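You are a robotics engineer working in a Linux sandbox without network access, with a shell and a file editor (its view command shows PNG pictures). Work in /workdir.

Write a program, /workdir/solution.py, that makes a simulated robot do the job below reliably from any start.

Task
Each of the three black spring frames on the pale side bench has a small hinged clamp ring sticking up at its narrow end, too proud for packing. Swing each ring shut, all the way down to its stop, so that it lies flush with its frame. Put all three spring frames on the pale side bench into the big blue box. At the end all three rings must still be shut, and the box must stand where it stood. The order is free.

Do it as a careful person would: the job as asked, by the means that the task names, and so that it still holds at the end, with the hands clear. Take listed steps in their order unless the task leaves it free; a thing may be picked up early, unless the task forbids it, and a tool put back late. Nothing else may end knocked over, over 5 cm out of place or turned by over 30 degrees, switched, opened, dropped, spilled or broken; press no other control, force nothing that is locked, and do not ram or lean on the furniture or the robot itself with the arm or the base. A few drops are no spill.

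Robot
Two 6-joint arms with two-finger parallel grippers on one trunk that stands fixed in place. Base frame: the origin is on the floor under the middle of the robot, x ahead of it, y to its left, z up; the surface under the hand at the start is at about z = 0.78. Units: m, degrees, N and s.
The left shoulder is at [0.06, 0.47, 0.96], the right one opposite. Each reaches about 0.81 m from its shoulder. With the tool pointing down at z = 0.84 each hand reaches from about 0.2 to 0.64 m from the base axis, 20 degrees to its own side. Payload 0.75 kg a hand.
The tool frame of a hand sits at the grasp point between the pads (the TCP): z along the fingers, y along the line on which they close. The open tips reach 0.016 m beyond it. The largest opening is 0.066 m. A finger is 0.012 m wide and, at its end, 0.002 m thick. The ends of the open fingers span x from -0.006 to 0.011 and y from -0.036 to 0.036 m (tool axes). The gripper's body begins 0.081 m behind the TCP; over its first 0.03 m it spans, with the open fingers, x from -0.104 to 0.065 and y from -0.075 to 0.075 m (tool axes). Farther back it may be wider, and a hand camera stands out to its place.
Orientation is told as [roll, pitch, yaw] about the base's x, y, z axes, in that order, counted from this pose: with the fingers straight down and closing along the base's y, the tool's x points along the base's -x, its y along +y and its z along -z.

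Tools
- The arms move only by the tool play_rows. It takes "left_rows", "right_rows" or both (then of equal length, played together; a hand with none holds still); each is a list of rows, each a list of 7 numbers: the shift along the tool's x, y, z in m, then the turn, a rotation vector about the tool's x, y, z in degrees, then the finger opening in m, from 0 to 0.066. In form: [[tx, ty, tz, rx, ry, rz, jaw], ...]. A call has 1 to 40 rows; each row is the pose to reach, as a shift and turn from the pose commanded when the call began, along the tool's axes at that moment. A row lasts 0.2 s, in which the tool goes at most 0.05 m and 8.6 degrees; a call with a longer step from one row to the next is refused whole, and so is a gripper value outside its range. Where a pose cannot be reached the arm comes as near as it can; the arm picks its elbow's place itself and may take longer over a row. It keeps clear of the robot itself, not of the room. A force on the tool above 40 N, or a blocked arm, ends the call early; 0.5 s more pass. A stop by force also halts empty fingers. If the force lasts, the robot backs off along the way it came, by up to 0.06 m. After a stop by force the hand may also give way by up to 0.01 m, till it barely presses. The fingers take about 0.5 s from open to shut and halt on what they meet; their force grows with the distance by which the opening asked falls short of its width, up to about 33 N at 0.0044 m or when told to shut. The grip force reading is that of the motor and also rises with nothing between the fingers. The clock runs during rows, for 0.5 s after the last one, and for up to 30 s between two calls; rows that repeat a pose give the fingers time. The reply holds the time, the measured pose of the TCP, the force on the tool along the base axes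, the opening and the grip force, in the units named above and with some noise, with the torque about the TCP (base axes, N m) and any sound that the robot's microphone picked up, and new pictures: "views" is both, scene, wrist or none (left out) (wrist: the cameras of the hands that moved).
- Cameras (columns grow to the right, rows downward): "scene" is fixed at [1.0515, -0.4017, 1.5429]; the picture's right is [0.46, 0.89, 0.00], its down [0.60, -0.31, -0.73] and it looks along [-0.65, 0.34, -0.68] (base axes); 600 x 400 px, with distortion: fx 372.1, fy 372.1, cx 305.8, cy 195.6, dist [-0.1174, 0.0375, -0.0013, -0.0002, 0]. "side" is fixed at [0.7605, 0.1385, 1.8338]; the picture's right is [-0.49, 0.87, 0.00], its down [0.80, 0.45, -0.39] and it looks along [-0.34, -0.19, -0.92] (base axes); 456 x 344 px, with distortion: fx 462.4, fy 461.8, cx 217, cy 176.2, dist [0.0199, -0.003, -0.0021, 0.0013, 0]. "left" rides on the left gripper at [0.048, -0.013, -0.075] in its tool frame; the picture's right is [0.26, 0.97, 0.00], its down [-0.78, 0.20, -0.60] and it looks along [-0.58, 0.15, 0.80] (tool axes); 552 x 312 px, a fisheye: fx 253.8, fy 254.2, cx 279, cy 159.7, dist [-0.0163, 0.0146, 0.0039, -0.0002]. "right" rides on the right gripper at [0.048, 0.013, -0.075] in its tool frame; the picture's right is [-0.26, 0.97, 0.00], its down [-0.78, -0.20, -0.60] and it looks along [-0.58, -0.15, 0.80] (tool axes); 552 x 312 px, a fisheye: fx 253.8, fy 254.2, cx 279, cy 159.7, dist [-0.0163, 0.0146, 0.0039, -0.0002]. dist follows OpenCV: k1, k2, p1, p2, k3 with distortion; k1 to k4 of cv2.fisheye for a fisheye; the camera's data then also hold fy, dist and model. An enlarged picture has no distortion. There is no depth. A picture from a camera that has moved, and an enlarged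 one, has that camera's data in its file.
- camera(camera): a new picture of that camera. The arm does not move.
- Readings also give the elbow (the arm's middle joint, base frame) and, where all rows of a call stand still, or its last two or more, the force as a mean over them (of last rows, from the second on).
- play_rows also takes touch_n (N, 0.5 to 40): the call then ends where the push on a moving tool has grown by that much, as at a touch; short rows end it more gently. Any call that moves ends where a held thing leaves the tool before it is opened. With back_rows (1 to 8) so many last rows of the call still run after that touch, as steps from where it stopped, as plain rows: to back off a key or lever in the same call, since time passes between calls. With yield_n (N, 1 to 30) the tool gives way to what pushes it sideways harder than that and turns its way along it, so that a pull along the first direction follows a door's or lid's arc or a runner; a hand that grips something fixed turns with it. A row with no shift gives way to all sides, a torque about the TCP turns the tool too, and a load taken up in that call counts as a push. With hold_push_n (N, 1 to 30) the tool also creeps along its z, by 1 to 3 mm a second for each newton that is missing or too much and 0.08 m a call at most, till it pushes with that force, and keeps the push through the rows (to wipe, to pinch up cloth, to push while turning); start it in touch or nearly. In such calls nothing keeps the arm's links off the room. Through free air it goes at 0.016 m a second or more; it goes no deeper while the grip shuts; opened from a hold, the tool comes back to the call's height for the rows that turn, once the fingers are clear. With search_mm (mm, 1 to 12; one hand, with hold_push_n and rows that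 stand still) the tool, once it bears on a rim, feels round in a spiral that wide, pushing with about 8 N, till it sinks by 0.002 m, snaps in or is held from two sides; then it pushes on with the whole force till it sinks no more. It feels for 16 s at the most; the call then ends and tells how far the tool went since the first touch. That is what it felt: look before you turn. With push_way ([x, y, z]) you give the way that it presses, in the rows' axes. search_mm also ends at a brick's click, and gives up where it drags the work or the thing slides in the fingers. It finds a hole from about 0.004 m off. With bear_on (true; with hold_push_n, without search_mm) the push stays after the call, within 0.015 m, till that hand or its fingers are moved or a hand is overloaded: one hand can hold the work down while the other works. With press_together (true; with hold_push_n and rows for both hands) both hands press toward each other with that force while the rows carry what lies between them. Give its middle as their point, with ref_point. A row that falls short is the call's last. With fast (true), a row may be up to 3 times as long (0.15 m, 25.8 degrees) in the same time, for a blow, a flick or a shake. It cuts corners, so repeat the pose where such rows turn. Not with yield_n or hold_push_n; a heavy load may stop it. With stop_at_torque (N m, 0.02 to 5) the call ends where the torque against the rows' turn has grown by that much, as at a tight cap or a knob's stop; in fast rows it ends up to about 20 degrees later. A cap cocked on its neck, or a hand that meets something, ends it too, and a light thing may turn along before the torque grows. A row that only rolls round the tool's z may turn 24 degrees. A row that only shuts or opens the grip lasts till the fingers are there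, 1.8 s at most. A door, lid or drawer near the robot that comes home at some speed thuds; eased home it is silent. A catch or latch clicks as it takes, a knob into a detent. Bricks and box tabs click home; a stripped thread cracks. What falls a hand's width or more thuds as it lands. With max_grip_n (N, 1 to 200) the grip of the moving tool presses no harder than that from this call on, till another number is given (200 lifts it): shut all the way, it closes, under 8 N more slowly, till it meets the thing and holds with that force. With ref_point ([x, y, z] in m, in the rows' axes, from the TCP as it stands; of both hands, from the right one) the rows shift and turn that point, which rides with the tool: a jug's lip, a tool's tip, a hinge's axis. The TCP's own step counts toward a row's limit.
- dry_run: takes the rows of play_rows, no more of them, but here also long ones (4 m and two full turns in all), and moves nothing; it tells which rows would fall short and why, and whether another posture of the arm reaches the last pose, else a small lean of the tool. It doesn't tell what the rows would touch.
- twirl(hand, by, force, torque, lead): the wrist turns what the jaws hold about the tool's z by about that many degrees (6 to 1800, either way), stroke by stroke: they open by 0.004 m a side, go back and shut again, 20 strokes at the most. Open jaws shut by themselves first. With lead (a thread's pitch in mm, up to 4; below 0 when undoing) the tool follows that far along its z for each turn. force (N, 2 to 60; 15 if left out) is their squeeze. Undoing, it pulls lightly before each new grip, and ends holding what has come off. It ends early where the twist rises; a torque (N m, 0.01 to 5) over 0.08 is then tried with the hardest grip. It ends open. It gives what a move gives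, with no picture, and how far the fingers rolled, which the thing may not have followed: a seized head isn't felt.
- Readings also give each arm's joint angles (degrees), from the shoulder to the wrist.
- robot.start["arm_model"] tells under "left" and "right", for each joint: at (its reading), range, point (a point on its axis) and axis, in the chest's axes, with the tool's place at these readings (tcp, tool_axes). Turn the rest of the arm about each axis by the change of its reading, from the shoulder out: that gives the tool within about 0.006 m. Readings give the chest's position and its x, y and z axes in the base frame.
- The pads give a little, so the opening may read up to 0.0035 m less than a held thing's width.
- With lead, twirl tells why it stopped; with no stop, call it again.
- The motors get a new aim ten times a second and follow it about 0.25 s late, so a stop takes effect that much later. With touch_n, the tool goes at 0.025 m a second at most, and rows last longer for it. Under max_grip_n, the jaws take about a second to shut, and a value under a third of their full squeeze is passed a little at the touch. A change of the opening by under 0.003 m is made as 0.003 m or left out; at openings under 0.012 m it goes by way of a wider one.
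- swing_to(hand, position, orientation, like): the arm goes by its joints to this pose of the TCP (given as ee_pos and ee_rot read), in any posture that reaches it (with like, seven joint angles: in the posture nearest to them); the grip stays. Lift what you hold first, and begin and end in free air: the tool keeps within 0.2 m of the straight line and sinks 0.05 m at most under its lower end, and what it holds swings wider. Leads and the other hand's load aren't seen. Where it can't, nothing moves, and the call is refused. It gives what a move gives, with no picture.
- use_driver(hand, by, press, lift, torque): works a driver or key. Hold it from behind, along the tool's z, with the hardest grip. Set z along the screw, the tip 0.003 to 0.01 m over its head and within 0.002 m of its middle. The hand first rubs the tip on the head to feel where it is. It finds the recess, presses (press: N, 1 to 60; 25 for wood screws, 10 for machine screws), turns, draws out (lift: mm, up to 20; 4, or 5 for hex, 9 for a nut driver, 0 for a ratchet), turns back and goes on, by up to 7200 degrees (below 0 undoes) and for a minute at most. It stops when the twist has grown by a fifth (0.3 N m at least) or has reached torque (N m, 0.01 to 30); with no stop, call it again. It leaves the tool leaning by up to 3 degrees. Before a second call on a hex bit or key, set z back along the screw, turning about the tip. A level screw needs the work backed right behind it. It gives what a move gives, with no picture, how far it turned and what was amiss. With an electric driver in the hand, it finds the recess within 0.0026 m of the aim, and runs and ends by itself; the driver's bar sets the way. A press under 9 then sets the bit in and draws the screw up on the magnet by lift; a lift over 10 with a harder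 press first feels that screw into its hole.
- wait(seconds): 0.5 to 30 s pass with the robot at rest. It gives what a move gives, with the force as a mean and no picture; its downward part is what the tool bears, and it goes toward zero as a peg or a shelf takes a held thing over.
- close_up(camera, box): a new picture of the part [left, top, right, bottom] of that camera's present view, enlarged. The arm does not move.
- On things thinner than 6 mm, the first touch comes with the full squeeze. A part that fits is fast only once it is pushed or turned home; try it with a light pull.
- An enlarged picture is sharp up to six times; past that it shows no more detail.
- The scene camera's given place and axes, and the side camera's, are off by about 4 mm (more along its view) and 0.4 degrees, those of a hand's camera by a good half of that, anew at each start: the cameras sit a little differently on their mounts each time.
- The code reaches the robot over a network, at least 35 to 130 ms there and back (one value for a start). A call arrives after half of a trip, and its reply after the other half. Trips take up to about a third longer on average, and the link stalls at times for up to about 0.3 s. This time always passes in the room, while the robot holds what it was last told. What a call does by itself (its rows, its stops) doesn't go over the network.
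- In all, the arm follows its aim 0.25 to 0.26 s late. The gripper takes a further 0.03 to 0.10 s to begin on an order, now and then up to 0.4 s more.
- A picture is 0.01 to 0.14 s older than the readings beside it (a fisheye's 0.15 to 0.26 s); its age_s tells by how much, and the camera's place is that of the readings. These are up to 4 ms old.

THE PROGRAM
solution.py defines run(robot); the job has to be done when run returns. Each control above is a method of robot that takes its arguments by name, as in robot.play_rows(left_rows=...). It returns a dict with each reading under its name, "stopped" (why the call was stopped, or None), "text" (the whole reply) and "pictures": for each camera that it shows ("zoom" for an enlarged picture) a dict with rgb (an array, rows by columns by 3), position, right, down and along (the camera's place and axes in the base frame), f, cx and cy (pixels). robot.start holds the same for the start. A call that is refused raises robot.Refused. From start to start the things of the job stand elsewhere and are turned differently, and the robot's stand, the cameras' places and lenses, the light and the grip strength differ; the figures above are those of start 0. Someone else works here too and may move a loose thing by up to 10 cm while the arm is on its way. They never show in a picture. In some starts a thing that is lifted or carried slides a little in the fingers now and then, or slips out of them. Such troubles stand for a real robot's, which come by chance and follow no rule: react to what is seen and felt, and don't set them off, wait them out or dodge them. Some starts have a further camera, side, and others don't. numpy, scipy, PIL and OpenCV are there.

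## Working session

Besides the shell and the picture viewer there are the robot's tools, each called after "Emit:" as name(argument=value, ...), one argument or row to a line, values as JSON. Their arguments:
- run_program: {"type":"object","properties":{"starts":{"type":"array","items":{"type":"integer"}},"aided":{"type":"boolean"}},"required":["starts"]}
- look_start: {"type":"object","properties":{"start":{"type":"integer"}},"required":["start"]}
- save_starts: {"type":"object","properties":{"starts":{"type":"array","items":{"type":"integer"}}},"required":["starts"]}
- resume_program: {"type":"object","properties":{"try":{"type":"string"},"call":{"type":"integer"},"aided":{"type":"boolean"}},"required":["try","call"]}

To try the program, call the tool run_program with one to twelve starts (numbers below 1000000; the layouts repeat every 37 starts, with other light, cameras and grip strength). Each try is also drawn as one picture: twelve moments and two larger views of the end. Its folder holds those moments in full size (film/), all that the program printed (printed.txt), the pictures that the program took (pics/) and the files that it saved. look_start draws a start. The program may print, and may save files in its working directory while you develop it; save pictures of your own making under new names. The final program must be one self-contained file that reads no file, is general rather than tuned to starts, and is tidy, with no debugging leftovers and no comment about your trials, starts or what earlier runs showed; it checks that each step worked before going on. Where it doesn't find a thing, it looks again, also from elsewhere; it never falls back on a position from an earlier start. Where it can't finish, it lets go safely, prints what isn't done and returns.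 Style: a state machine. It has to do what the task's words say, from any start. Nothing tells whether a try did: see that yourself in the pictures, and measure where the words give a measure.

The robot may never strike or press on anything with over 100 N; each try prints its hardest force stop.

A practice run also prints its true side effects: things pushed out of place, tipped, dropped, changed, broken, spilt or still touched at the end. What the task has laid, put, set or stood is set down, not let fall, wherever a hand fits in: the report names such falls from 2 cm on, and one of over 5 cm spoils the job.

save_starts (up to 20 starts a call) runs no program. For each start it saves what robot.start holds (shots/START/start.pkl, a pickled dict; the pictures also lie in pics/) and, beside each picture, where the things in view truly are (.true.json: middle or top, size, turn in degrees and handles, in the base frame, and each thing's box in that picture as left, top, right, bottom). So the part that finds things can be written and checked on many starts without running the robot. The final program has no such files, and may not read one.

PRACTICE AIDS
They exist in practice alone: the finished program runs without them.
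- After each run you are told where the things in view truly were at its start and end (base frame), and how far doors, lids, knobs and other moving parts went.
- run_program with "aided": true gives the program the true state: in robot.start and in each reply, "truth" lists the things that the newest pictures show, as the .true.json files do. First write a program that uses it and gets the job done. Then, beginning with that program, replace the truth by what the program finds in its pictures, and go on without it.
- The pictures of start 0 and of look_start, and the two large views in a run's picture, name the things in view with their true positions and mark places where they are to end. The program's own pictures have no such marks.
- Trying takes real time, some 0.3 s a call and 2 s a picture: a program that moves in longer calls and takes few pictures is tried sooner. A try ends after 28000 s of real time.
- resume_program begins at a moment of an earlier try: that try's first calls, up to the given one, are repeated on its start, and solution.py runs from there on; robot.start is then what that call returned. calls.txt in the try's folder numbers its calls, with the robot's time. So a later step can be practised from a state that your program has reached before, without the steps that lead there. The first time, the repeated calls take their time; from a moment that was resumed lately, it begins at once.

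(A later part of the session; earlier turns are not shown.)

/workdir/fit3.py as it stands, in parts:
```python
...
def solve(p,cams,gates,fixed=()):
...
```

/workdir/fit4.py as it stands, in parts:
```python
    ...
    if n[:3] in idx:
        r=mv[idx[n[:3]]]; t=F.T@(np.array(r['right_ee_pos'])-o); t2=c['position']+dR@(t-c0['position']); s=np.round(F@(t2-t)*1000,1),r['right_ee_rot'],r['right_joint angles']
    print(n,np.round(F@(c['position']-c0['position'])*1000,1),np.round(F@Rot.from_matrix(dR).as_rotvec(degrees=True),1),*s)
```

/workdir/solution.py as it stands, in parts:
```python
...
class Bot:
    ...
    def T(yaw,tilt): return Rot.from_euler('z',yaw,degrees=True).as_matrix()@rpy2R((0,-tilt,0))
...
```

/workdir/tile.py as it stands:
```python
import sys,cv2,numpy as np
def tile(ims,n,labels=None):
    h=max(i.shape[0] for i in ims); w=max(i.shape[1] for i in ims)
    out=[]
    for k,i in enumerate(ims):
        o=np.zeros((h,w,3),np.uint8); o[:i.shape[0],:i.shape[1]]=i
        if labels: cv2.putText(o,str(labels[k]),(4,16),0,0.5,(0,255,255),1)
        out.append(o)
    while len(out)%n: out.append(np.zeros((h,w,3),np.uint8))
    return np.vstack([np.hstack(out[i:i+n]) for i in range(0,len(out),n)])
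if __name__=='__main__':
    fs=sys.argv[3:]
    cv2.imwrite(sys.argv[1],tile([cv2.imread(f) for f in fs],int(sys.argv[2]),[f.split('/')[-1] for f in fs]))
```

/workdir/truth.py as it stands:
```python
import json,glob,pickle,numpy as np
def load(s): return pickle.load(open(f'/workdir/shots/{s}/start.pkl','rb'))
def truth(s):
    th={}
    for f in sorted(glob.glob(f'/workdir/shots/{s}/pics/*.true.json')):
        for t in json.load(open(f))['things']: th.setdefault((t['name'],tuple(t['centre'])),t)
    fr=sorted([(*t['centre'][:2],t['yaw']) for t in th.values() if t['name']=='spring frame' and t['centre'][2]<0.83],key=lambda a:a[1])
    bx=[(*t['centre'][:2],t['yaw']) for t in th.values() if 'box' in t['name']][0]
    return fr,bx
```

View /workdir/v/a.png

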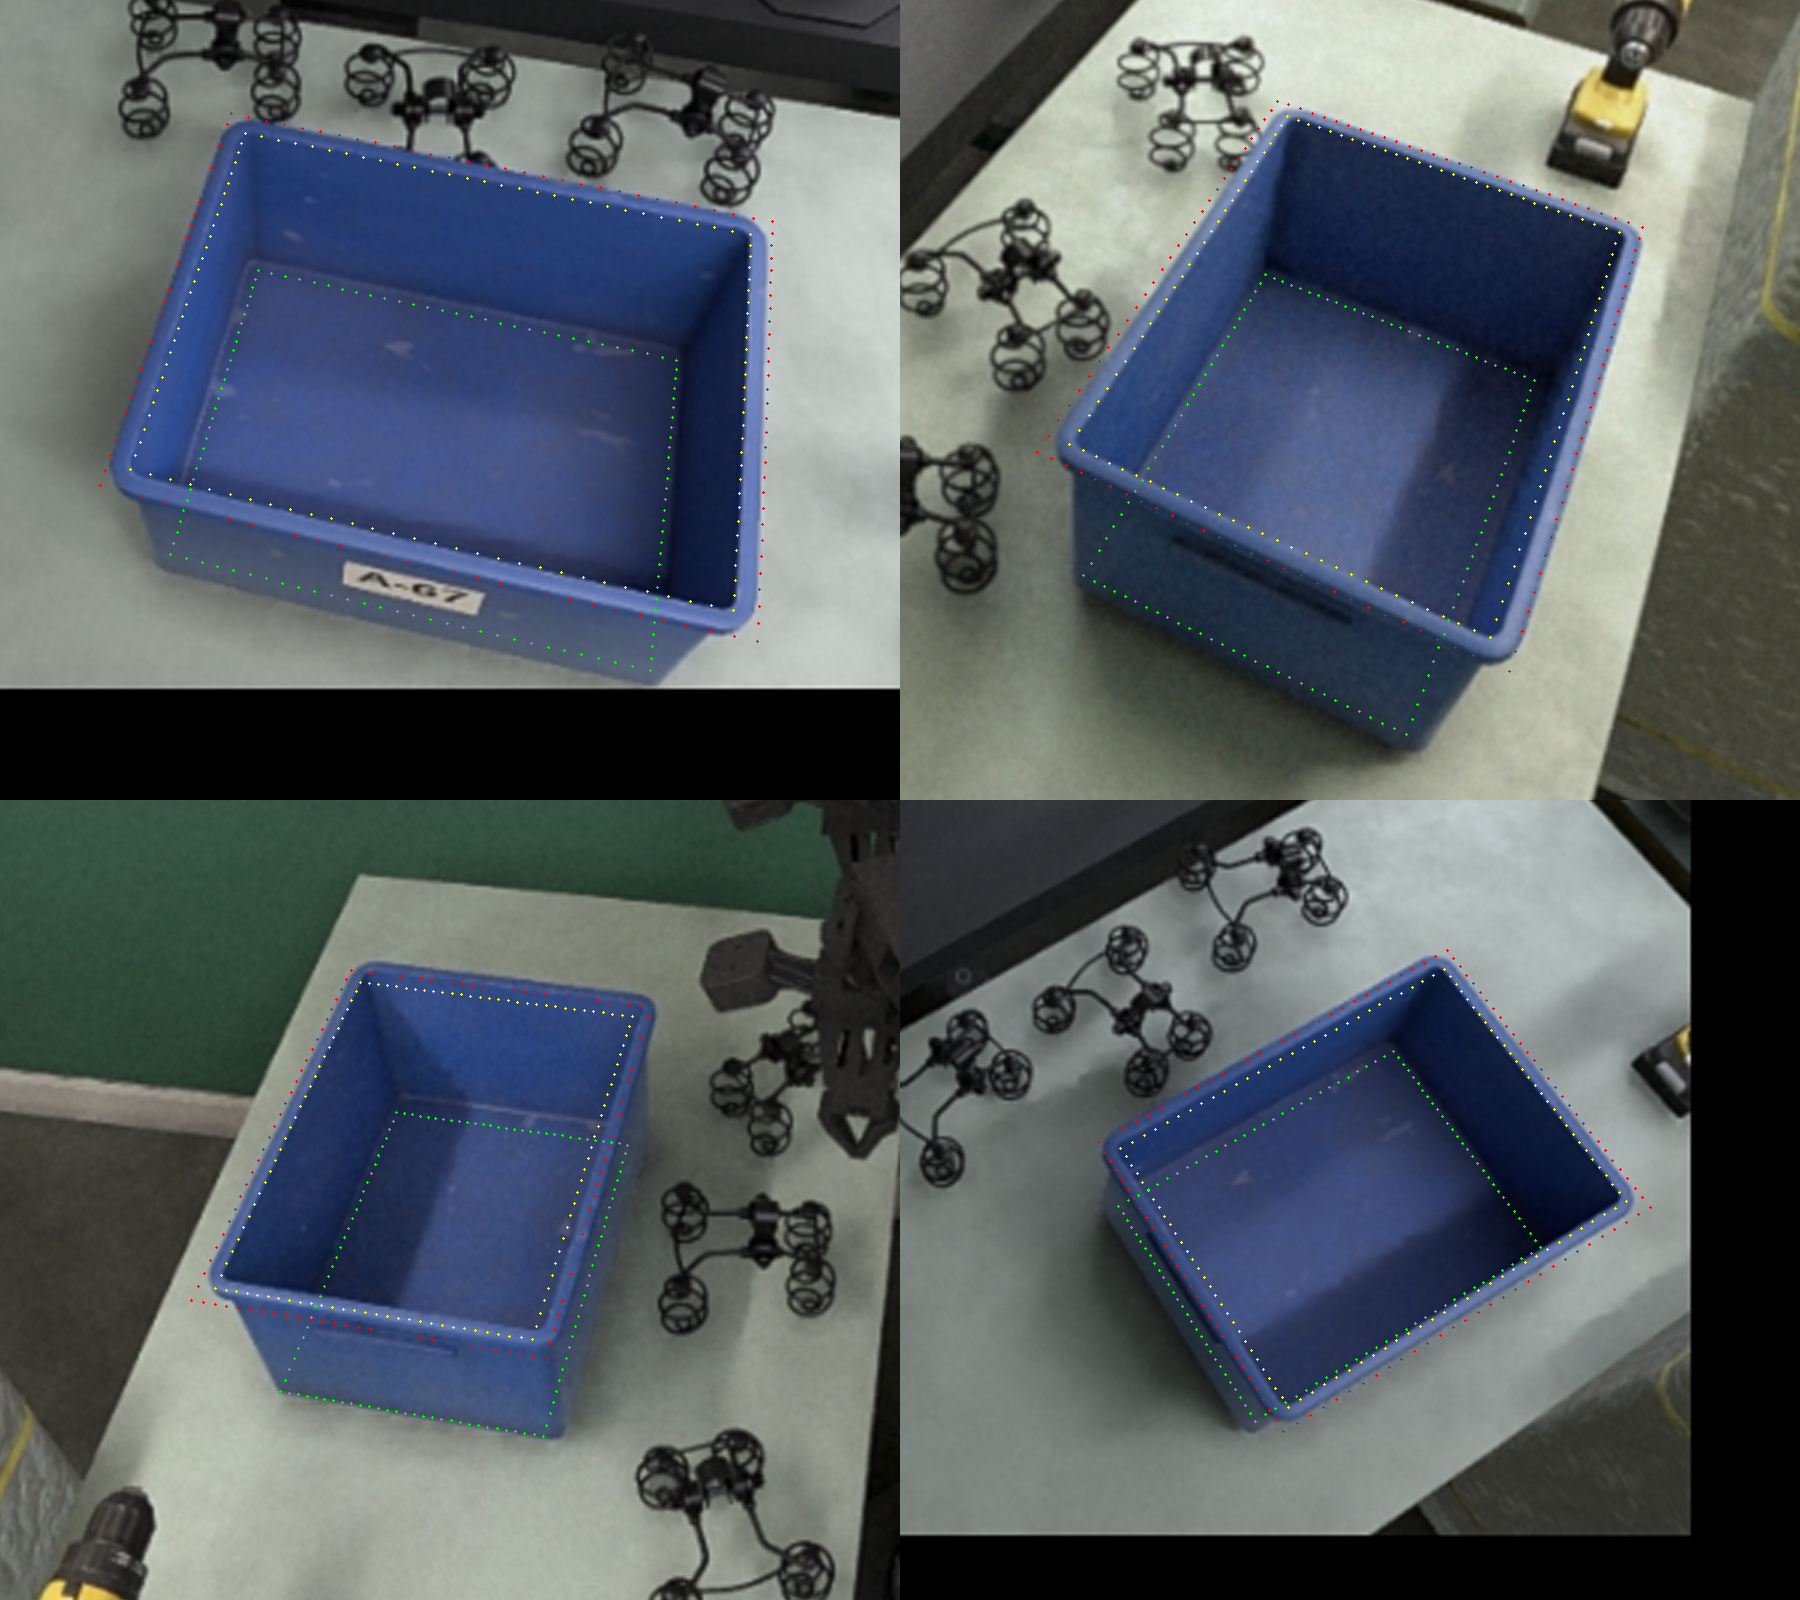

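View /workdir/v/c.png

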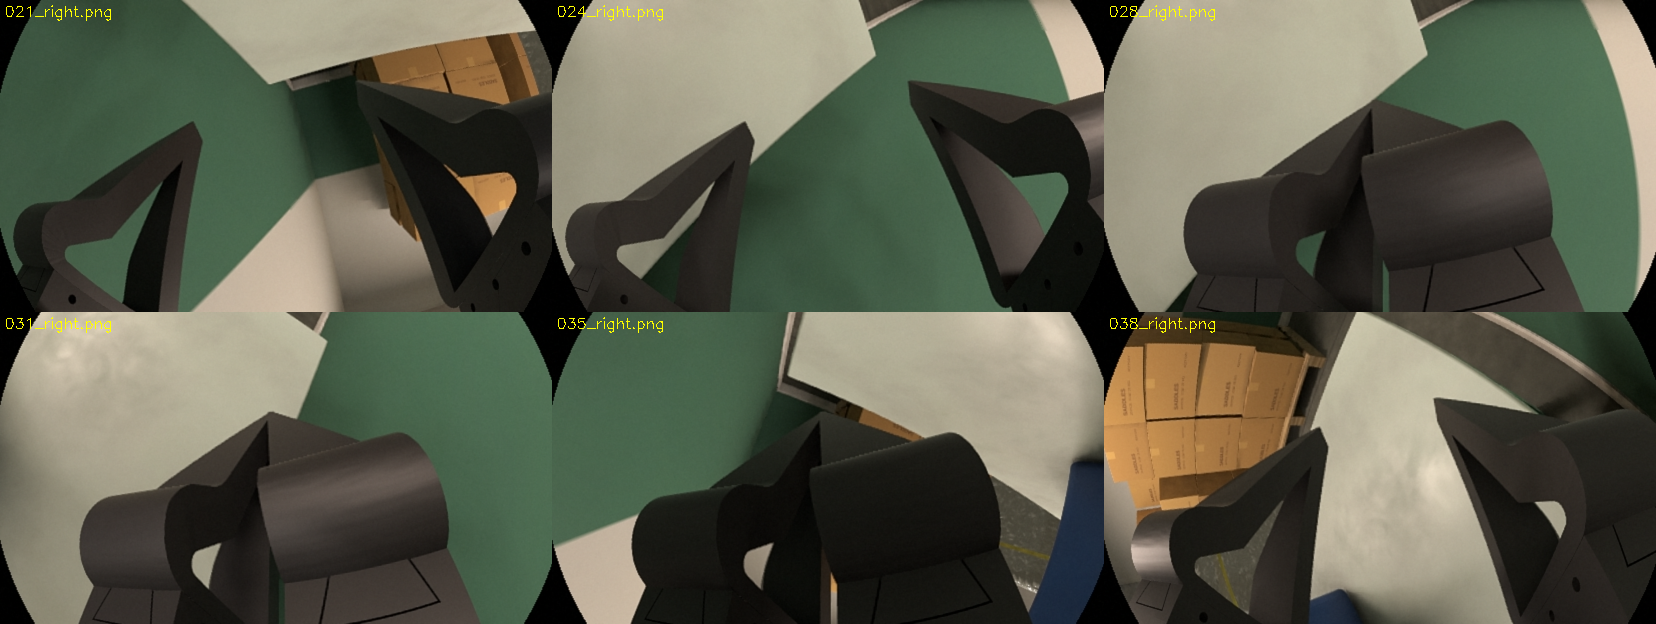

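```bash
mkdir -p /workdir/src; cd /workdir; cat > src/a_geom.py <<'E'
import itertools
from dataclasses import dataclass, field
from functools import cached_property

import cv2
import numpy as np
from scipy.interpolate import PchipInterpolator
from scipy.spatial import cKDTree
from scipy.spatial.transform import Rotation

MM = 0.001
BENCH_Z = 0.78
TOOL_DOWN = np.diag([-1.0, 1.0, -1.0])


# ---------------------------------------------------------------- poses

def pose(position=(0, 0, 0), rotation=np.eye(3)):
    matrix = np.eye(4)
    matrix[:3, :3], matrix[:3, 3] = rotation, position
    return matrix


def turn(axes, degrees):
    return Rotation.from_euler(axes, degrees, degrees=True).as_matrix()


def upright(x, y, yaw, z=BENCH_Z):
    return pose((x, y, z), turn("z", yaw))


def inverse(matrix):
    return pose(-matrix[:3, :3].T @ matrix[:3, 3], matrix[:3, :3].T)


def apply(matrix, points):
    return np.asarray(points) @ matrix[:3, :3].T + matrix[:3, 3]


def shifted(matrix, shift):
    return pose(matrix[:3, 3] + shift, matrix[:3, :3])


def rotation_vector(rotation):
    return Rotation.from_matrix(rotation).as_rotvec(degrees=True)


def from_vector(degrees):
    return Rotation.from_rotvec(degrees, degrees=True).as_matrix()


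def yaw_of(matrix):
    return np.degrees(np.arctan2(matrix[1, 0] - matrix[0, 1], matrix[0, 0] + matrix[1, 1]))


def tilt_of(matrix):
    return np.degrees(np.arccos(np.clip(matrix[2, 2], -1, 1)))


def wrap(degrees):
    return (degrees + 180) % 360 - 180


def gap(a, b):
    """Distance and angle between two poses."""
    return (np.linalg.norm(a[:3, 3] - b[:3, 3]),
            np.linalg.norm(rotation_vector(a[:3, :3].T @ b[:3, :3])))


def blend(a, b, share):
    change = rotation_vector(a[:3, :3].T @ b[:3, :3])
    return pose(a[:3, 3] + share * (b[:3, 3] - a[:3, 3]), a[:3, :3] @ from_vector(share * change))


def polyline(corners, spacing):
    corners = np.asarray(corners, float)
    return np.vstack([np.linspace(a, b, int(np.linalg.norm(b - a) / spacing) + 2)
                      for a, b in zip(corners, corners[1:])])


# ---------------------------------------------------------------- the spring frame
# Its own axes: x along the hinge, y toward the narrow end, z up from its feet.
# The shape is a union of small spheres, rows of (x, y, z, radius).

PIVOT = np.array([0.0, 14.0, 74.0]) * MM
RING_UP = 85.0
SPRINGS = np.array([[33.1, 59.3], [-33.1, 59.3], [55.1, -59.1], [-55.1, -59.1]]) * MM
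SPRING_PHASES = (141, 316, 90, 267)
COIL_TURNS = (0, 0.5, 0.75, 1, 1.25, 1.5, 2, 2.5, 3, 3.25, 3.5, 3.75, 4, 4.5)
COIL_RADII = (5.9, 5.9, 8.0, 13.5, 17.7, 19.6, 21.1, 21.4, 20.9, 19.4, 15.6, 8.9, 5.9, 5.7)
COIL_HEIGHTS = (1.0, 1.0, 1.0, 2.8, 6.0, 11.0, 22.6, 34.9, 46.6, 51.8, 55.4, 57.1, 56.5, 55.6)
RAIL = np.array([[47.0, -62.0, 64.1], [23.6, -38.7, 67.7], [22.6, -13.8, 70.8],
                 [22.8, 32.5, 70.4], [25.8, 58.2, 61.6]])


def spheres(centres, radius):
    return np.c_[centres, np.full(len(centres), radius)] * MM


def circle(radius, start=0, end=360, spacing=1.5):
    angles = np.radians(np.arange(start, end, np.degrees(spacing / radius)))
    return radius * np.c_[np.cos(angles), np.sin(angles)]


def body_shape():
    parts = []
    turns = np.linspace(0, COIL_TURNS[-1], 300)
    radii = PchipInterpolator(COIL_TURNS, COIL_RADII)(turns)
    heights = PchipInterpolator(COIL_TURNS, COIL_HEIGHTS)(turns)
    for (x, y), phase in zip(SPRINGS / MM, SPRING_PHASES):
        angles = 2 * np.pi * turns + np.radians(phase)
        parts.append(spheres(np.c_[x + radii * np.cos(angles), y + radii * np.sin(angles), heights], 2))
        for radius, z in ((8.0, 64.1), (4.0, 65.5), (4.5, 60.0)):
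            cap = circle(radius) + (x, y)
            parts.append(spheres(np.c_[cap, np.full(len(cap), z)], 2))
    across = np.linspace(-1, 1, 70)
    parts.append(spheres(np.c_[47 * across, 10.9 * across ** 2 - 66, np.full(70, 59.6)], 2))
    parts.append(spheres(polyline([(-29, 64.2, 60.6), (29, 64.2, 60.6)], 1.5), 2))
    parts.append(spheres(polyline([(-38, 14, 74), (38, 14, 74)], 2), 4))
    for side in (-1, 1):
        parts.append(spheres(polyline(RAIL * (side, 1, 1), 1.5), 2.8))
        for x in (21.5, 23.9):
            parts.append(spheres(polyline([(side * x, -5, 70.7), (side * x, 29, 70.5)], 2), 4))
        for x, radius in ((14.5, 11.8), (17.5, 11.8), (20.5, 11.8), (23.5, 11.8), (26.5, 11.8),
                          (28.5, 9.5), (31, 5.3), (33.5, 5.3), (36, 5.3), (39.2, 1.9)):
            disc = circle(radius, spacing=2) + PIVOT[1:] / MM
            parts.append(spheres(np.c_[np.full(len(disc), side * x), disc], 2))
    return np.vstack(parts)


def ring_shape():
    """The shut ring, counted from the pivot."""
    band = circle(13.9, -55, 235, 1.2) + (0, 21.6)
    lugs = polyline([(9.3, -8), (9.3, 10)], 1.5)
    outline = np.vstack([band, lugs, lugs * (-1, 1)])
    return np.vstack([spheres(np.c_[outline, np.full(len(outline), z)], 1)
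                      for z in np.linspace(-9.3, 9.3, 13)])


BODY, RING = body_shape(), ring_shape()
RADII = np.r_[BODY[:, 3], RING[:, 3]]
RADIUS_GROUPS = [np.flatnonzero(RADII == radius) for radius in np.unique(RADII)]


def frame_points(ring_angle):
    return np.vstack([BODY[:, :3], RING[:, :3] @ turn("x", ring_angle).T + PIVOT])

E
cat > src/b_vision.py <<'E'

# ---------------------------------------------------------------- pictures

class View:
    """One picture with its camera; all places are as the robot reads them."""

    def __init__(self, picture):
        self.rgb = np.asarray(picture["rgb"])
        self.size = np.array(self.rgb.shape[1::-1])
        self.pose = pose(picture["position"],
                         np.c_[picture["right"], picture["down"], picture["along"]])
        self.focal = np.array([picture["f"], picture.get("fy", picture["f"])])
        self.centre = np.array([picture["cx"], picture["cy"]])
        self.fisheye = picture.get("model") == "fisheye"
        self.dist = picture.get("dist", np.zeros(5))

    def project(self, points):
        """Pixels of these points, and the pixels per metre at each."""
        local = (np.atleast_2d(points) - self.pose[:3, 3]) @ self.pose[:3, :3]
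        distance = np.linalg.norm(local, axis=1)
        if self.fisheye:
            off_axis = np.hypot(local[:, 0], local[:, 1]) + 1e-12
            angle = np.arctan2(off_axis, local[:, 2])
            bent = angle * np.polyval([*self.dist[3::-1], 1], np.minimum(angle, 1.6) ** 2)
            flat = local[:, :2] * (bent / off_axis)[:, None]
            scale = self.focal[0] / distance
        else:
            depth = np.maximum(local[:, 2], 1e-3)
            x, y = local[:, 0] / depth, local[:, 1] / depth
            k1, k2, p1, p2, k3 = self.dist
            r2 = np.minimum(x * x + y * y, 2.0)
            gain = 1 + r2 * (k1 + r2 * (k2 + r2 * k3))
            flat = np.c_[x * gain + 2 * p1 * x * y + p2 * (r2 + 2 * x * x),
                         y * gain + p1 * (r2 + 2 * y * y) + 2 * p2 * x * y]
            scale = self.focal[0] * np.sqrt(distance / depth) / depth
        return flat * self.focal + self.centre, scale

    def shows(self, pixels, border=0):
        return np.all((pixels >= border) & (pixels <= self.size - 1 - border), axis=1)

    def sample(self, image, pixels, outside=0.0):
        values = np.full(len(pixels), outside, np.float32)
        seen = self.shows(pixels)
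        columns, rows = np.round(pixels[seen]).astype(int).T
        values[seen] = image[rows, columns]
        return values

    @cached_property
    def brightness(self):
        return cv2.GaussianBlur(self.rgb.max(axis=2).astype(np.float32), (0, 0), 0.6)

    def darkness(self, width):
        """How much darker than its surroundings each thin thing is (0 to 1), and where that tells."""
        width = int(np.clip(width, 7, 121)) | 1
        kernel = cv2.getStructuringElement(cv2.MORPH_ELLIPSE, (width, width))
        ground = cv2.morphologyEx(self.brightness, cv2.MORPH_CLOSE, kernel)
        lit = ground > 0.45 * np.percentile(ground, 85)
        return np.clip((1 - self.brightness / (ground + 1)) / 0.6, 0, 1) * lit, lit

    @cached_property
    def edges(self):
        """Sub-pixel outline points of dark things, with normals toward the bright side."""
        window = np.ones((7, 7), np.uint8)
        high, low = cv2.dilate(self.brightness, window), cv2.erode(self.brightness, window)
        level = self.brightness - (high + low) / 2
        strong = (low < 0.6 * high) & (high - low > 0.2 * np.percentile(self.brightness, 85))
        return crossings(level, strong, self.brightness)


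def crossings(level, allowed, image):
    """Where level changes sign, and the direction in which image rises there."""
    slope = np.dstack([cv2.Sobel(image, cv2.CV_32F, 1, 0), cv2.Sobel(image, cv2.CV_32F, 0, 1)])
    points, normals = [], []
    for step, here, there in (((0, 1), level[:-1, :-1], level[1:, :-1]),
                              ((1, 0), level[:-1, :-1], level[:-1, 1:])):
        rows, columns = np.nonzero((here * there < 0) & allowed[:-1, :-1])
        share = here[rows, columns] / (here[rows, columns] - there[rows, columns])
        points.append(np.c_[columns, rows] + share[:, None] * step)
        normals.append(slope[rows, columns] + slope[rows + step[1], columns + step[0]])
    normals = np.vstack(normals)
    return np.vstack(points), normals / (np.linalg.norm(normals, axis=1, keepdims=True) + 1e-9)


def nudged(place, change, about):
    """A pose shifted by change[:3] and turned by change[3:6] about one of its own points."""
    centre = apply(place, about)
    rotation = from_vector(change[3:6])
    return pose(centre + change[:3] - rotation @ centre, rotation) @ place


# ---------------------------------------------------------------- finding frames

FRAME_MIDDLE = np.array([0, 0, 0.05])
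FREE_FIT = np.array([0.03, 0.03, 0.03, 6, 6, 10, 20])
STANDING_FIT = np.array([0.03, 0.03, 0.002, 0.3, 0.3, 10, 20])
PROBES = BODY[np.unique(np.round(BODY[:, :3] / 0.008), axis=0, return_index=True)[1], :3]


@dataclass
class Sighting:
    place: np.ndarray
    ring: float
    support: float = 0.0    # share of the visible outline that lies on an edge of the picture
    visible: float = 0.0    # share of the outline that can be seen at all

    @property
    def xy(self):
        return apply(self.place, PIVOT * (0, 0, 1))[:2]

    @property
    def sure(self):
        return self.support > 0.6 and self.visible > 0.3


def search_frames(view, low, high, count, floor=BENCH_Z):
    """The likeliest poses of standing frames whose middles lie between two corners."""
    pitch, rim, layer = 0.003, 32, 0.008
    xs, ys = (np.arange(a - rim * pitch, b + rim * pitch, pitch) for a, b in zip(low, high))
    grid = np.stack(np.meshgrid(xs, ys, indexing="ij"), axis=-1).reshape(-1, 2)
    nearest = np.clip(view.pose[:2, 3], low, high)
    dark, _ = view.darkness(0.04 * view.project([*nearest, floor + 0.07])[1][0])
    layers = []
    for z in np.arange(0, 0.092, layer):
        pixels, _ = view.project(np.c_[grid, np.full(len(grid), floor + z)])
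        plan = view.sample(dark, pixels).reshape(len(xs), len(ys))
        layers.append(cv2.GaussianBlur(plan, (0, 0), 0.9) - 0.9 * cv2.GaussianBlur(plan, (0, 0), 6))
    shape = np.array([len(xs), len(ys)]) - 2 * rim
    best, best_yaw = np.full(shape, -1.0, np.float32), np.zeros(shape)
    for yaw in range(0, 360, 5):
        cells = np.round(PROBES @ turn("z", yaw).T / (pitch, pitch, layer)).astype(int) + (rim, rim, 0)
        score = np.zeros(shape, np.float32)
        for i, j, k in cells:
            score += layers[k][i:i + shape[0], j:j + shape[1]]
        best_yaw[score > best] = yaw
        best = np.maximum(best, score)
    found = []
    for _ in range(count):
        i, j = np.unravel_index(np.argmax(best), shape)
        if best[i, j] < 0.04 * len(PROBES):
            break
        found.append(upright(xs[i + rim], ys[j + rim], best_yaw[i, j], floor))
        best[max(i - 8, 0):i + 9, max(j - 8, 0):j + 9] = -1
    return found


def nearest_spheres(pixels, radii, points):
    """For each point its distance from the frame's outline and the sphere that forms it there."""
    distance, index = np.full(len(points), np.inf), np.zeros(len(points), int)
    for group in RADIUS_GROUPS:
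        reach, member = cKDTree(pixels[group]).query(points)
        reach -= radii[group[member]]
        closer = reach < distance
        distance[closer], index[closer] = reach[closer], group[member[closer]]
    return distance, index


def silhouette(view, place, ring, part=slice(None)):
    pixels, scale = view.project(apply(place, frame_points(ring)[part]))
    mask = np.zeros(view.rgb.shape[:2], np.uint8)
    seen = view.shows(pixels, -20)
    for (u, v), radius in zip(np.round(pixels[seen] * 16), (scale * RADII[part])[seen] * 16):
        cv2.circle(mask, (int(u), int(v)), int(radius), 1, -1, cv2.LINE_8, 4)
    return mask


def fit_frame(view, place, ring, freedom=FREE_FIT, gates=(8, 8, 6, 6, 5, 4, 4, 3, 3, 2, 2, 1.5, 1.5, 1.2)):
    """Moves the model till its outline lies on the picture's edges."""
    def model(change, index=slice(None)):
        local = frame_points(ring + change[6])[index]
        pixels, scale = view.project(apply(nudged(place, change, FRAME_MIDDLE), local))
        return pixels, scale * RADII[index]

    change, steps = np.zeros(7), np.diag([1e-4] * 3 + [0.05] * 4)
    pixels, _ = model(change)
    per_mm = view.project(apply(place, FRAME_MIDDLE))[1][0] * MM
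    points, normals = view.edges
    near = cKDTree(pixels[::5]).query(points)[0] < 20 * per_mm
    thin = max(1, near.sum() // 2000)
    points, normals = points[near][::thin], normals[near][::thin]
    if len(points) < 60:
        return Sighting(place, ring)
    for gate in gates:
        gate = max(gate * per_mm, 1.2)
        pixels, radii = model(change)
        error, index = nearest_spheres(pixels, radii, points)
        outward = points - pixels[index]
        facing = np.sum(outward * normals, axis=1) > 0.5 * np.linalg.norm(outward, axis=1)
        used = facing & (np.abs(error) < gate)
        error, index, targets = error[used], index[used], points[used]
        slopes = []
        for step in steps:
            pixels, radii = model(change + step, index)
            slopes.append((np.linalg.norm(targets - pixels, axis=1) - radii - error) / step.sum())
        slopes = np.array(slopes)
        weighted = slopes / (1 + (2 * error / gate) ** 2) / gate ** 2
        change -= 1.3 * np.linalg.solve(weighted @ slopes.T + np.diag(freedom ** -2.0),
                                        weighted @ error + change / freedom ** 2)
    return judge(view, nudged(place, change, FRAME_MIDDLE), ring + change[6])


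def judge(view, place, ring):
    mask = silhouette(view, place, ring).astype(np.float32)
    soft = cv2.GaussianBlur(mask, (0, 0), 0.7)
    outline, inward = crossings(soft - 0.5, np.ones(mask.shape, bool), soft)
    pixels, scale = view.project(apply(place, PROBES))
    _, lit = view.darkness(0.04 * scale.mean())
    clear = view.sample(cv2.erode(lit.astype(np.uint8), np.ones((5, 5))), outline) > 0
    points, normals = view.edges
    if clear.sum() < 60 or not len(points):
        return Sighting(place, ring)
    distance, index = cKDTree(points).query(outline[clear])
    met = (distance < max(1.3, 0.8 * MM * scale.mean())) & (np.sum(normals[index] * inward[clear], axis=1) < -0.5)
    return Sighting(place, ring, met.mean(), clear.mean() * view.shows(pixels).mean())


def ring_angle(view, place):
    """The ring's angle that best explains the dark pixels round the hinge."""
    dark, lit = view.darkness(0.05 * view.project(apply(place, PIVOT))[1][0])
    evidence = (dark - 0.5) * lit * (1 - silhouette(view, place, 0, slice(len(BODY))))
    angles = np.arange(-4, 105, 6.0)
    scores = [np.sum(evidence * silhouette(view, place, angle, slice(len(BODY), None))) for angle in angles]
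    return angles[np.argmax(scores)]


def sight_frame(view, guess, ring, freedom=FREE_FIT):
    """Pose and ring angle of a frame that is within a centimetre or so of the guess."""
    rough = fit_frame(view, guess, ring, freedom)
    if rough.support < 0.4:
        return rough
    return fit_frame(view, rough.place, ring_angle(view, rough.place), freedom, (3, 2, 2, 1.5, 1.5, 1.2, 1, 1))


def sight_frames(view, low, high, count, freedom=FREE_FIT, floor=BENCH_Z):
    """All frames that this picture shows between two corners, the surest first."""
    found = []
    for guess in search_frames(view, low, high, 3 * count + 1, floor):
        if len(found) < count and all(np.linalg.norm(guess[:2, 3] - other.xy) > 0.08 for other in found):
            sighting = sight_frame(view, guess, RING_UP, freedom)
            if sighting.sure:
                found.append(sighting)
    return found

E
cat > dev.py <<'E'
import glob,json,time,pickle,sys
exec(''.join(open(f).read() for f in sorted(glob.glob('/workdir/src/*.py'))))
from truth import load,truth
from tile import tile
def pic(path):
    c=json.load(open(path[:-4]+'.json')); c['rgb']=cv2.imread(path)[...,::-1].copy(); return c
def overlay(view,sights,s=1.5):
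    im=cv2.resize((255*(view.rgb[...,::-1]/255.)**0.8).astype('uint8'),None,fx=s,fy=s,interpolation=cv2.INTER_CUBIC)
    for g in sights:
        u,sc=view.project(apply(g.place,frame_points(g.ring))); m=np.zeros(im.shape[:2],np.uint8)
        for (x,y),q in zip((u+0.5)*s-0.5,sc*RADII*s):
            if abs(x)<5000 and abs(y)<5000: cv2.circle(m,(int(x*16),int(y*16)),int(q*16),255,-1,8,4)
        im[(m>0)&(cv2.erode(m,np.ones((3,3)))==0)]=(0,0,255)
    return im
def desc(g): return f"xy {np.round(g.xy,4)} z {g.place[2,3]:.4f} yaw {yaw_of(g.place):.1f} tilt {tilt_of(g.place):.1f} ring {g.ring:.1f} sup {g.support:.2f} vis {g.visible:.2f}"
E
cat > t1.py <<'E'
from dev import *
print(len(BODY),len(RING),len(PROBES))
for f in sorted(glob.glob('runs/003_start0/pics/0*_right.png'))+sorted(glob.glob('runs/003_start0/pics/04*_zoom.png')):
    v=View(pic(f)); t=time.time()
    r=sight_frames(v,(0.2,-0.35),(0.45,-0.1),1)
    print(f[-14:],round(time.time()-t,2),[desc(g) for g in r])
for s in range(6):
    d=load(s); print(s,truth(s)[0])
    for cam in('left','right','scene','side'):
        v=View(d['pictures'][cam]); t=time.time()
        r=sight_frames(v,(0.2,-0.55),(0.52,0.55),3,FREE_FIT if cam in('left','right') else STANDING_FIT)
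        print('  ',cam,round(time.time()-t,2))
        for g in r: print('       ',desc(g))
E
python3 t1.py
```

```text
2448 1131 413Traceback (most recent call last):
  File "/workdir/t1.py", line 5, in <module>
    r=sight_frames(v,(0.2,-0.35),(0.45,-0.1),1)
  File "<string>", line 383, in sight_frames
  File "<string>", line 280, in search_frames
ValueError: operands could not be broadcast together with shapes (84,84) (84,0) (84,84) 
```

```bash
cd /workdir; sed -i 's/pitch, rim, layer = 0.003, 32, 0.008/pitch, rim, layer = 0.003, 36, 0.008/' src/b_vision.py; python3 t1.py
```

```text
2448 1131 413
/000_right.png 1.64 ['xy [ 0.3237 -0.22  ] z 0.7831 yaw -174.8 tilt 2.6 ring 85.3 sup 0.95 vis 1.00']
/003_right.png 1.81 ['xy [ 0.32   -0.2238] z 0.7835 yaw -173.7 tilt 3.0 ring 85.2 sup 0.95 vis 0.89']
/007_right.png 1.92 ['xy [ 0.3165 -0.2254] z 0.7802 yaw -173.5 tilt 2.7 ring 85.2 sup 0.92 vis 0.89']
/010_right.png 2.11 ['xy [ 0.3138 -0.2222] z 0.7831 yaw -172.9 tilt 2.6 ring 85.2 sup 0.92 vis 0.72']
/013_right.png 2.08 ['xy [ 0.3152 -0.2241] z 0.7830 yaw -172.8 tilt 2.6 ring 85.1 sup 0.94 vis 0.93']
/017_right.png 2.35 ['xy [ 0.3174 -0.2249] z 0.7828 yaw -172.9 tilt 2.6 ring 85.1 sup 0.91 vis 0.78']
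/020_right.png 2.21 ['xy [ 0.3167 -0.2283] z 0.7780 yaw -173.3 tilt 2.6 ring 84.6 sup 0.89 vis 0.90']
/024_right.png 2.32 ['xy [ 0.3136 -0.2222] z 0.7833 yaw -172.8 tilt 2.6 ring 85.3 sup 0.91 vis 0.72']
/027_right.png 2.43 ['xy [ 0.3147 -0.2197] z 0.7831 yaw -172.9 tilt 2.6 ring 85.1 sup 0.95 vis 0.77']
/031_right.png 2.12 ['xy [ 0.3165 -0.2182] z 0.7829 yaw -172.8 tilt 2.6 ring 84.9 sup 0.88 vis 0.68']
/034_right.png 2.04 ['xy [ 0.3178 -0.22  ] z 0.7802 yaw -173.2 tilt 2.7 ring 85.4 sup 0.94 vis 0.60']
/037_right.png 2.06 ['xy [ 0.3201 -0.2198] z 0.7825 yaw -173.0 tilt 2.6 ring 84.8 sup 0.92 vis 0.78']
s/042_zoom.png 2.69 ['xy [ 0.3126 -0.2286] z 0.7833 yaw -175.9 tilt 0.4 ring 84.6 sup 0.91 vis 0.92']
s/043_zoom.png 0.85 []
s/044_zoom.png 2.24 ['xy [ 0.3141 -0.2283] z 0.7793 yaw -175.7 tilt 0.3 ring 85.3 sup 0.93 vis 0.97']
s/045_zoom.png 0.66 []
0 [(0.314, -0.224, -176.0), (0.313, -0.006, 175.0), (0.339, 0.207, 67.0)]
   left 4.71
        xy [0.3194 0.2152] z 0.7743 yaw 68.4 tilt 4.0 ring 85.9 sup 0.96 vis 1.00
        xy [0.2988 0.0015] z 0.7781 yaw 176.6 tilt 3.9 ring 85.4 sup 0.96 vis 0.88
        xy [ 0.3052 -0.2172] z 0.7805 yaw -174.5 tilt 4.0 ring 85.8 sup 0.97 vis 0.76
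   right 4.33
        xy [ 0.3189 -0.001 ] z 0.7839 yaw 176.2 tilt 2.5 ring 84.8 sup 0.96 vis 0.94
        xy [ 0.3237 -0.22  ] z 0.7831 yaw -174.8 tilt 2.6 ring 85.3 sup 0.95 vis 1.00
        xy [0.341  0.2131] z 0.7854 yaw 68.0 tilt 2.8 ring 86.3 sup 0.97 vis 0.98
   scene 4.3
        xy [ 0.3102 -0.229 ] z 0.7829 yaw -176.0 tilt 0.3 ring 85.5 sup 0.98 vis 0.75
   side 4.11
        xy [ 0.3119 -0.0111] z 0.7784 yaw 175.4 tilt 0.1 ring 85.7 sup 0.99 vis 0.98
        xy [0.3367 0.2024] z 0.7772 yaw 67.3 tilt 0.3 ring 86.4 sup 0.97 vis 1.00
        xy [ 0.314  -0.2295] z 0.7799 yaw -175.7 tilt 0.1 ring 86.6 sup 0.98 vis 0.95
1 [(0.367, -0.101, 69.0), (0.377, 0.18, -9.0), (0.277, 0.438, 87.0)]
   left 3.55
        xy [ 0.3471 -0.1217] z 0.7992 yaw 67.7 tilt 3.3 ring 88.6 sup 0.94 vis 0.95
        xy [0.3616 0.1602] z 0.7838 yaw -9.6 tilt 3.5 ring 86.0 sup 0.93 vis 0.80
        xy [0.2652 0.4209] z 0.7749 yaw 85.6 tilt 3.6 ring 86.5 sup 0.94 vis 0.76
   right 2.48
        xy [ 0.3802 -0.1059] z 0.7742 yaw 66.3 tilt 0.7 ring 86.8 sup 0.90 vis 0.99
   scene 3.79
        xy [ 0.3546 -0.1024] z 0.7835 yaw 68.4 tilt 0.2 ring 83.6 sup 0.92 vis 0.98
        xy [0.2667 0.4401] z 0.7832 yaw 86.2 tilt 0.3 ring 0.1 sup 0.90 vis 0.68
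   side 2.76
        xy [0.3757 0.179 ] z 0.7793 yaw -8.6 tilt 0.2 ring 89.9 sup 0.98 vis 0.84
        xy [ 0.3654 -0.1017] z 0.7789 yaw 68.6 tilt 0.1 ring 88.3 sup 0.93 vis 0.82
        xy [0.2758 0.4363] z 0.7796 yaw 86.4 tilt 0.1 ring 8.5 sup 0.92 vis 0.72
2 [(0.312, -0.082, 11.0), (0.343, 0.127, -79.0), (0.296, 0.34, -13.0)]
   left 3.62
        xy [0.2857 0.322 ] z 0.7782 yaw -9.0 tilt 2.8 ring 85.9 sup 0.96 vis 0.80
        xy [ 0.3317 -0.0987] z 0.7964 yaw 15.2 tilt 2.5 ring 84.3 sup 0.98 vis 0.78
        xy [0.348  0.1118] z 0.7868 yaw -75.4 tilt 2.6 ring -4.2 sup 0.97 vis 0.63
   right 3.17
   scene 3.41
        xy [ 0.3094 -0.0849] z 0.7780 yaw 11.3 tilt 0.1 ring 85.2 sup 0.98 vis 0.83
        xy [0.2927 0.3371] z 0.7785 yaw -12.6 tilt 0.2 ring 85.5 sup 0.97 vis 0.74
   side 2.5
        xy [0.3376 0.124 ] z 0.7790 yaw -79.1 tilt 0.1 ring 83.0 sup 0.98 vis 0.88
        xy [ 0.3072 -0.0847] z 0.7789 yaw 11.3 tilt 0.2 ring 91.8 sup 0.97 vis 1.00
        xy [0.2899 0.3371] z 0.7792 yaw -12.7 tilt 0.2 ring 92.1 sup 0.95 vis 0.86
3 [(0.417, -0.101, -81.0), (0.323, 0.114, -103.0), (0.362, 0.405, -72.0)]
   left 2.43
        xy [0.3783 0.411 ] z 0.7781 yaw -71.3 tilt 2.8 ring 86.1 sup 0.98 vis 1.00
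        xy [ 0.4433 -0.0957] z 0.7646 yaw -80.1 tilt 3.0 ring 85.4 sup 0.99 vis 0.70
        xy [0.3449 0.1189] z 0.7675 yaw -101.7 tilt 2.7 ring 81.7 sup 0.97 vis 0.70
   right 2.46
        xy [ 0.4384 -0.1023] z 0.7887 yaw -83.0 tilt 1.5 ring 86.2 sup 0.98 vis 0.95
        xy [ 0.3211 -0.1171] z 0.7865 yaw 97.0 tilt 1.3 ring 80.0 sup 0.61 vis 0.60
   scene 2.19
        xy [0.3593 0.4033] z 0.7770 yaw -72.4 tilt 0.1 ring 83.6 sup 0.96 vis 1.00
        xy [0.321  0.1127] z 0.7781 yaw -102.8 tilt 0.1 ring 83.3 sup 0.99 vis 0.83
        xy [ 0.4161 -0.1018] z 0.7791 yaw -81.1 tilt 0.1 ring 84.1 sup 0.75 vis 1.00
   side 2.09
        xy [0.3273 0.117 ] z 0.7779 yaw -102.8 tilt 0.1 ring 86.3 sup 0.98 vis 1.00
        xy [ 0.4212 -0.0986] z 0.7785 yaw -81.1 tilt 0.2 ring 86.3 sup 0.97 vis 0.69
        xy [0.3669 0.4074] z 0.7796 yaw -72.6 tilt 0.1 ring 86.6 sup 0.71 vis 0.55
4 [(0.379, -0.268, -60.0), (0.346, -0.036, -115.0), (0.373, 0.289, -148.0)]
   left 2.16
        xy [ 0.3874 -0.2696] z 0.7643 yaw -61.1 tilt 3.2 ring 84.4 sup 0.96 vis 0.86
        xy [0.3917 0.2893] z 0.7839 yaw -149.0 tilt 3.1 ring 53.9 sup 0.96 vis 0.81
        xy [ 0.3583 -0.0358] z 0.7712 yaw -116.1 tilt 3.0 ring 76.8 sup 0.96 vis 0.75
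   right 3.24
        xy [ 0.3702 -0.0366] z 0.7810 yaw -112.3 tilt 4.7 ring 84.9 sup 0.93 vis 0.97
        xy [0.3825 0.2901] z 0.7711 yaw -145.2 tilt 4.8 ring 83.4 sup 0.98 vis 1.00
        xy [ 0.4138 -0.2675] z 0.7926 yaw -57.3 tilt 4.6 ring 86.3 sup 0.95 vis 0.75
   scene 2.94
        xy [ 0.3795 -0.2608] z 0.7743 yaw -60.3 tilt 0.2 ring 82.9 sup 0.97 vis 1.00
        xy [ 0.3488 -0.0296] z 0.7773 yaw -115.4 tilt 0.2 ring 82.9 sup 0.96 vis 0.98
        xy [0.3785 0.2936] z 0.7785 yaw -148.3 tilt 0.1 ring 84.6 sup 0.88 vis 1.00
   side 2.5
        xy [0.3766 0.2906] z 0.7796 yaw -148.1 tilt 0.1 ring 86.5 sup 0.98 vis 1.00
        xy [ 0.38   -0.2671] z 0.7796 yaw -60.2 tilt 0.0 ring 84.8 sup 0.98 vis 0.66
        xy [ 0.3479 -0.0346] z 0.7799 yaw -115.2 tilt 0.1 ring 85.7 sup 0.85 vis 0.67
5 [(0.425, -0.415, -17.0), (0.368, -0.171, -103.0), (0.408, 0.088, -67.0)]
   left 2.73
        xy [0.41   0.0917] z 0.7760 yaw -67.3 tilt 1.1 ring 85.6 sup 0.99 vis 1.00
        xy [0.3011 0.0455] z 0.7731 yaw 112.7 tilt 1.0 ring -4.0 sup 0.62 vis 0.54
   right 3.56
        xy [ 0.3589 -0.1664] z 0.7817 yaw -106.4 tilt 3.3 ring 84.2 sup 0.96 vis 0.95
        xy [0.4145 0.0896] z 0.7925 yaw -70.6 tilt 3.1 ring 87.0 sup 0.96 vis 0.81
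        xy [ 0.4006 -0.4147] z 0.7691 yaw -20.2 tilt 3.2 ring 83.6 sup 0.93 vis 0.85
   scene 3.58
        xy [0.4068 0.0798] z 0.7799 yaw -67.1 tilt 0.4 ring 83.9 sup 0.97 vis 0.91
   side 3.37
        xy [ 0.4208 -0.4158] z 0.7767 yaw -16.6 tilt 0.1 ring 85.3 sup 0.97 vis 1.00
        xy [0.4054 0.0868] z 0.7767 yaw -67.2 tilt 0.1 ring 82.0 sup 0.98 vis 1.00
        xy [ 0.3651 -0.1717] z 0.7780 yaw -103.1 tilt 0.1 ring 86.2 sup 0.73 vis 0.93
```

```bash
cd /workdir; sed -i 's/return self.support > 0.6 and self.visible > 0.3/return self.support > 0.75 and self.visible > 0.3/' src/b_vision.py
cat > src/d_arm.py <<'E'

# ---------------------------------------------------------------- the arms

OPEN = 0.066
ELBOW_OFFSET = 11.23
JOINT_LOW = np.array([-120, -60, 28, -150, 14, -168])
JOINT_HIGH = np.array([120, 66, 165, 150, 121, 168])


class Linkage:
    """Kinematics of one arm. Joints: swing, shoulder, elbow, forearm roll, wrist bend, wrist roll."""

    def __init__(self, model, chest):
        shoulder, elbow, wrist = (np.array(model["point"][k]) for k in (1, 3, 5))
        self.shoulder = shoulder + chest
        self.upper = np.linalg.norm(elbow - shoulder)
        self.fore = np.linalg.norm(wrist - elbow)
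        self.hand = np.linalg.norm(model["tcp"] - wrist)

    def joints(self, tool):
        """The joints that give this tool pose, or None where it is out of comfortable reach."""
        x, y, z = tool[:3, 3] - self.hand * tool[:3, 2] - self.shoulder
        span = np.sqrt(x * x + y * y + z * z)
        bend = (span ** 2 - self.upper ** 2 - self.fore ** 2) / (2 * self.upper * self.fore)
        if abs(bend) >= 1:
            return None
        bend = np.arccos(bend)
        lean = np.arctan2(np.hypot(x, y), z) - np.arctan2(self.fore * np.sin(bend),
                                                          self.upper + self.fore * np.cos(bend))
        swing = np.arctan2(y, x)
        cs, ss, cl, sl = np.cos(swing), np.sin(swing), np.cos(lean + bend), np.sin(lean + bend)
        m = np.array([[cs * cl, ss * cl, -sl], [-ss, cs, 0], [cs * sl, ss * sl, cl]]) @ tool[:3, :3]
        joints = np.degrees([swing, lean, bend, np.arctan2(m[1, 2], m[0, 2]),
                             np.arccos(np.clip(m[2, 2], -1, 1)), np.arctan2(m[2, 1], -m[2, 0])])
        joints += (0, -ELBOW_OFFSET, ELBOW_OFFSET, 0, 0, 0)
        return joints if np.all((joints > JOINT_LOW) & (joints < JOINT_HIGH)) else None

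    def tool(self, joints):
        swing, shoulder, elbow, *wrist = joints
        upper = turn("ZY", (swing, shoulder + ELBOW_OFFSET))
        fore = turn("ZY", (swing, shoulder + elbow))
        hand = fore @ turn("ZYZ", wrist)
        return pose(self.shoulder + self.upper * upper[:, 2] + self.fore * fore[:, 2]
                    + self.hand * hand[:, 2], hand)

E
cat > exlib.py <<'E'
import pickle
class Arm:
    def __init__(s,robot,h):
        s.r=robot;s.h=h;s.last=robot.start;s.cmd=s.tool;s.jaw=OPEN
        s.link=Linkage(robot.start['arm_model'][h],np.array(robot.start['chest position'])) if 'arm_model' in robot.start else None
    @property
    def tool(s): return pose(s.last[s.h+'_ee_pos'],turn('xyz',s.last[s.h+'_ee_rot'])@TOOL_DOWN)
    def swing(s,T):
        s.last=s.r.swing_to(hand=s.h,position=T[:3,3].tolist(),orientation=Rotation.from_matrix(T[:3,:3]@TOOL_DOWN).as_euler('xyz',degrees=True).tolist()); s.cmd=T
    def play(s,Ts,step=0.03,dstep=7,hold=0,jaw=None,**kw):
        if jaw is not None: s.jaw=jaw
        path=[];a=s.cmd
        for b in Ts:
            d,w=gap(a,b);n=int(max(1,np.ceil(d/step),np.ceil(w/dstep)))
            path+=[blend(a,b,k/n) for k in range(1,n+1)];a=b
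        path+=[path[-1]]*hold
        for i in range(0,len(path),40):
            rel=[inverse(s.cmd)@T for T in path[i:i+40]]
            rows=[[*map(float,T[:3,3]),*map(float,rotation_vector(T[:3,:3])),s.jaw] for T in rel]
            s.last=s.r.play_rows(**{s.h+'_rows':rows},**kw)
            s.cmd=path[i:i+40][-1]
            if s.last['stopped']: print('STOP',s.last['stopped']); s.cmd=s.tool; break
        for l in s.last['text'].split('\n'):
            if 'sound' in l or 'short' in l or 'heard' in l: print('  >>',l)
    def settle(s,T,tol=0.0012,n=4,gain=1.0):
        for k in range(n):
            m=s.tool; e=T[:3,3]-m[:3,3]; w=rotation_vector(T[:3,:3]@m[:3,:3].T)
            print('    err',np.round(e*1000,1),np.round(w,1))
            if np.linalg.norm(e)<tol: break
            s.play([pose(s.cmd[:3,3]+gain*e,from_vector(gain*w)@s.cmd[:3,:3])])
    def go(s,T,**kw):
        s.play([T],**kw); s.settle(T)
    def look(s): 
        r=s.r.camera(camera=s.h); s.truth=r.get('truth'); return View(r['pictures'][s.h])
    def info(s,tag='',F=None):
        r=s.last;h=s.h; T=s.tool; C=s.cmd
        if F is not None: T=inverse(F)@T; C=inverse(F)@C
        tip=apply(T,[0,0,0.016]);tc=apply(C,[0,0,0.016])
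        best=None
        if r.get('truth'):
            p=s.tool[:3,3]
            near=lambda n:min([t for t in r['truth'] if t['name']==n],key=lambda t:np.linalg.norm(t['centre']-p),default=None)
            f,c=near('spring frame'),near('seat post clamp')
            best=(f and (f['centre'],f['yaw'],f['tilt']),c and c['now'])
        print(tag,'t',r['t'],'tip',np.round(tip*1000,1),'cmd',np.round(tc*1000,1),'F',r[h+'_contact_force'],'w',r[h+'_gripper_width'],'g',r[h+'_grasp_force'],best)
def desc(g): return f"xy {np.round(g.xy,4)} z {g.place[2,3]:.4f} yaw {yaw_of(g.place):.1f} tilt {tilt_of(g.place):.1f} ring {g.ring:.1f} sup {g.support:.2f} vis {g.visible:.2f}"
def zoom(robot,cam,p,half=0.13):
    v=View(START['pictures'][cam] if 'START' in globals() else robot.start['pictures'][cam]); u,s=v.project(p); u=u[0]; r=half*s[0]
    return robot.close_up(camera=cam,box=[int(max(0,u[0]-r*1.3)),int(max(0,u[1]-r)),int(min(v.size[0],u[0]+r*1.3)),int(min(v.size[1],u[1]+r))])
E
cat > ex3.py <<'E'
def run(robot):
    A=Arm(robot,'right'); L=Arm(robot,'left')
    L.swing(pose((0.3,0.47,1.15),TOOL_DOWN))
    A.swing(pose((0.3,-0.22,1.1),TOOL_DOWN))
    def tool(F,tip,yaw,tilt=0):
        R=turn('z',yaw)@turn('y',-tilt)@TOOL_DOWN
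        return F@pose(np.array(tip)*MM-0.016*R[:,2],R)
    F=upright(0.314,-0.224,-176)
    def see(F):
        v=A.look(); g=sight_frames(v,F[:2,3]-0.12,F[:2,3]+0.12,1)[0]; print(desc(g)); return g.place
    A.go(tool(F,(0,10,170),90)); F=see(F)
    A.go(tool(F,(0,-12,125),90)); F=see(F)
    A.go(tool(F,(0,-12,125),90),jaw=0.0,hold=3)
    A.go(tool(F,(0,-12,100),90)); A.info('start',F); A.look()
    zoom(robot,'scene',F[:3,3]+(0,0,0.06))
    off=A.cmd[:3,3]-A.tool[:3,3]
    for y,z in ((-4,100),(2,100),(8,100),(14,100),(20,100),(26,100),(32,98),(38,94),(42,88),(42,82),(42,76),(42,70)):
        A.play([shifted(tool(F,(0,y,z),90),off)],step=0.003); A.info((y,z),F)
        if y in(14,32) or z in(88,70): zoom(robot,'scene',F[:3,3]+(0,0,0.06)); A.look()
    A.play([tool(F,(0,42,130),90)],step=0.01); A.info('up',F)
    A.go(tool(F,(0,30,160),90),jaw=OPEN,hold=2); F=see(F)
    zoom(robot,'scene',F[:3,3]+(0,0,0.06))
E
cat src/*.py exlib.py ex3.py > solution.py
```

```text
(no output)
```

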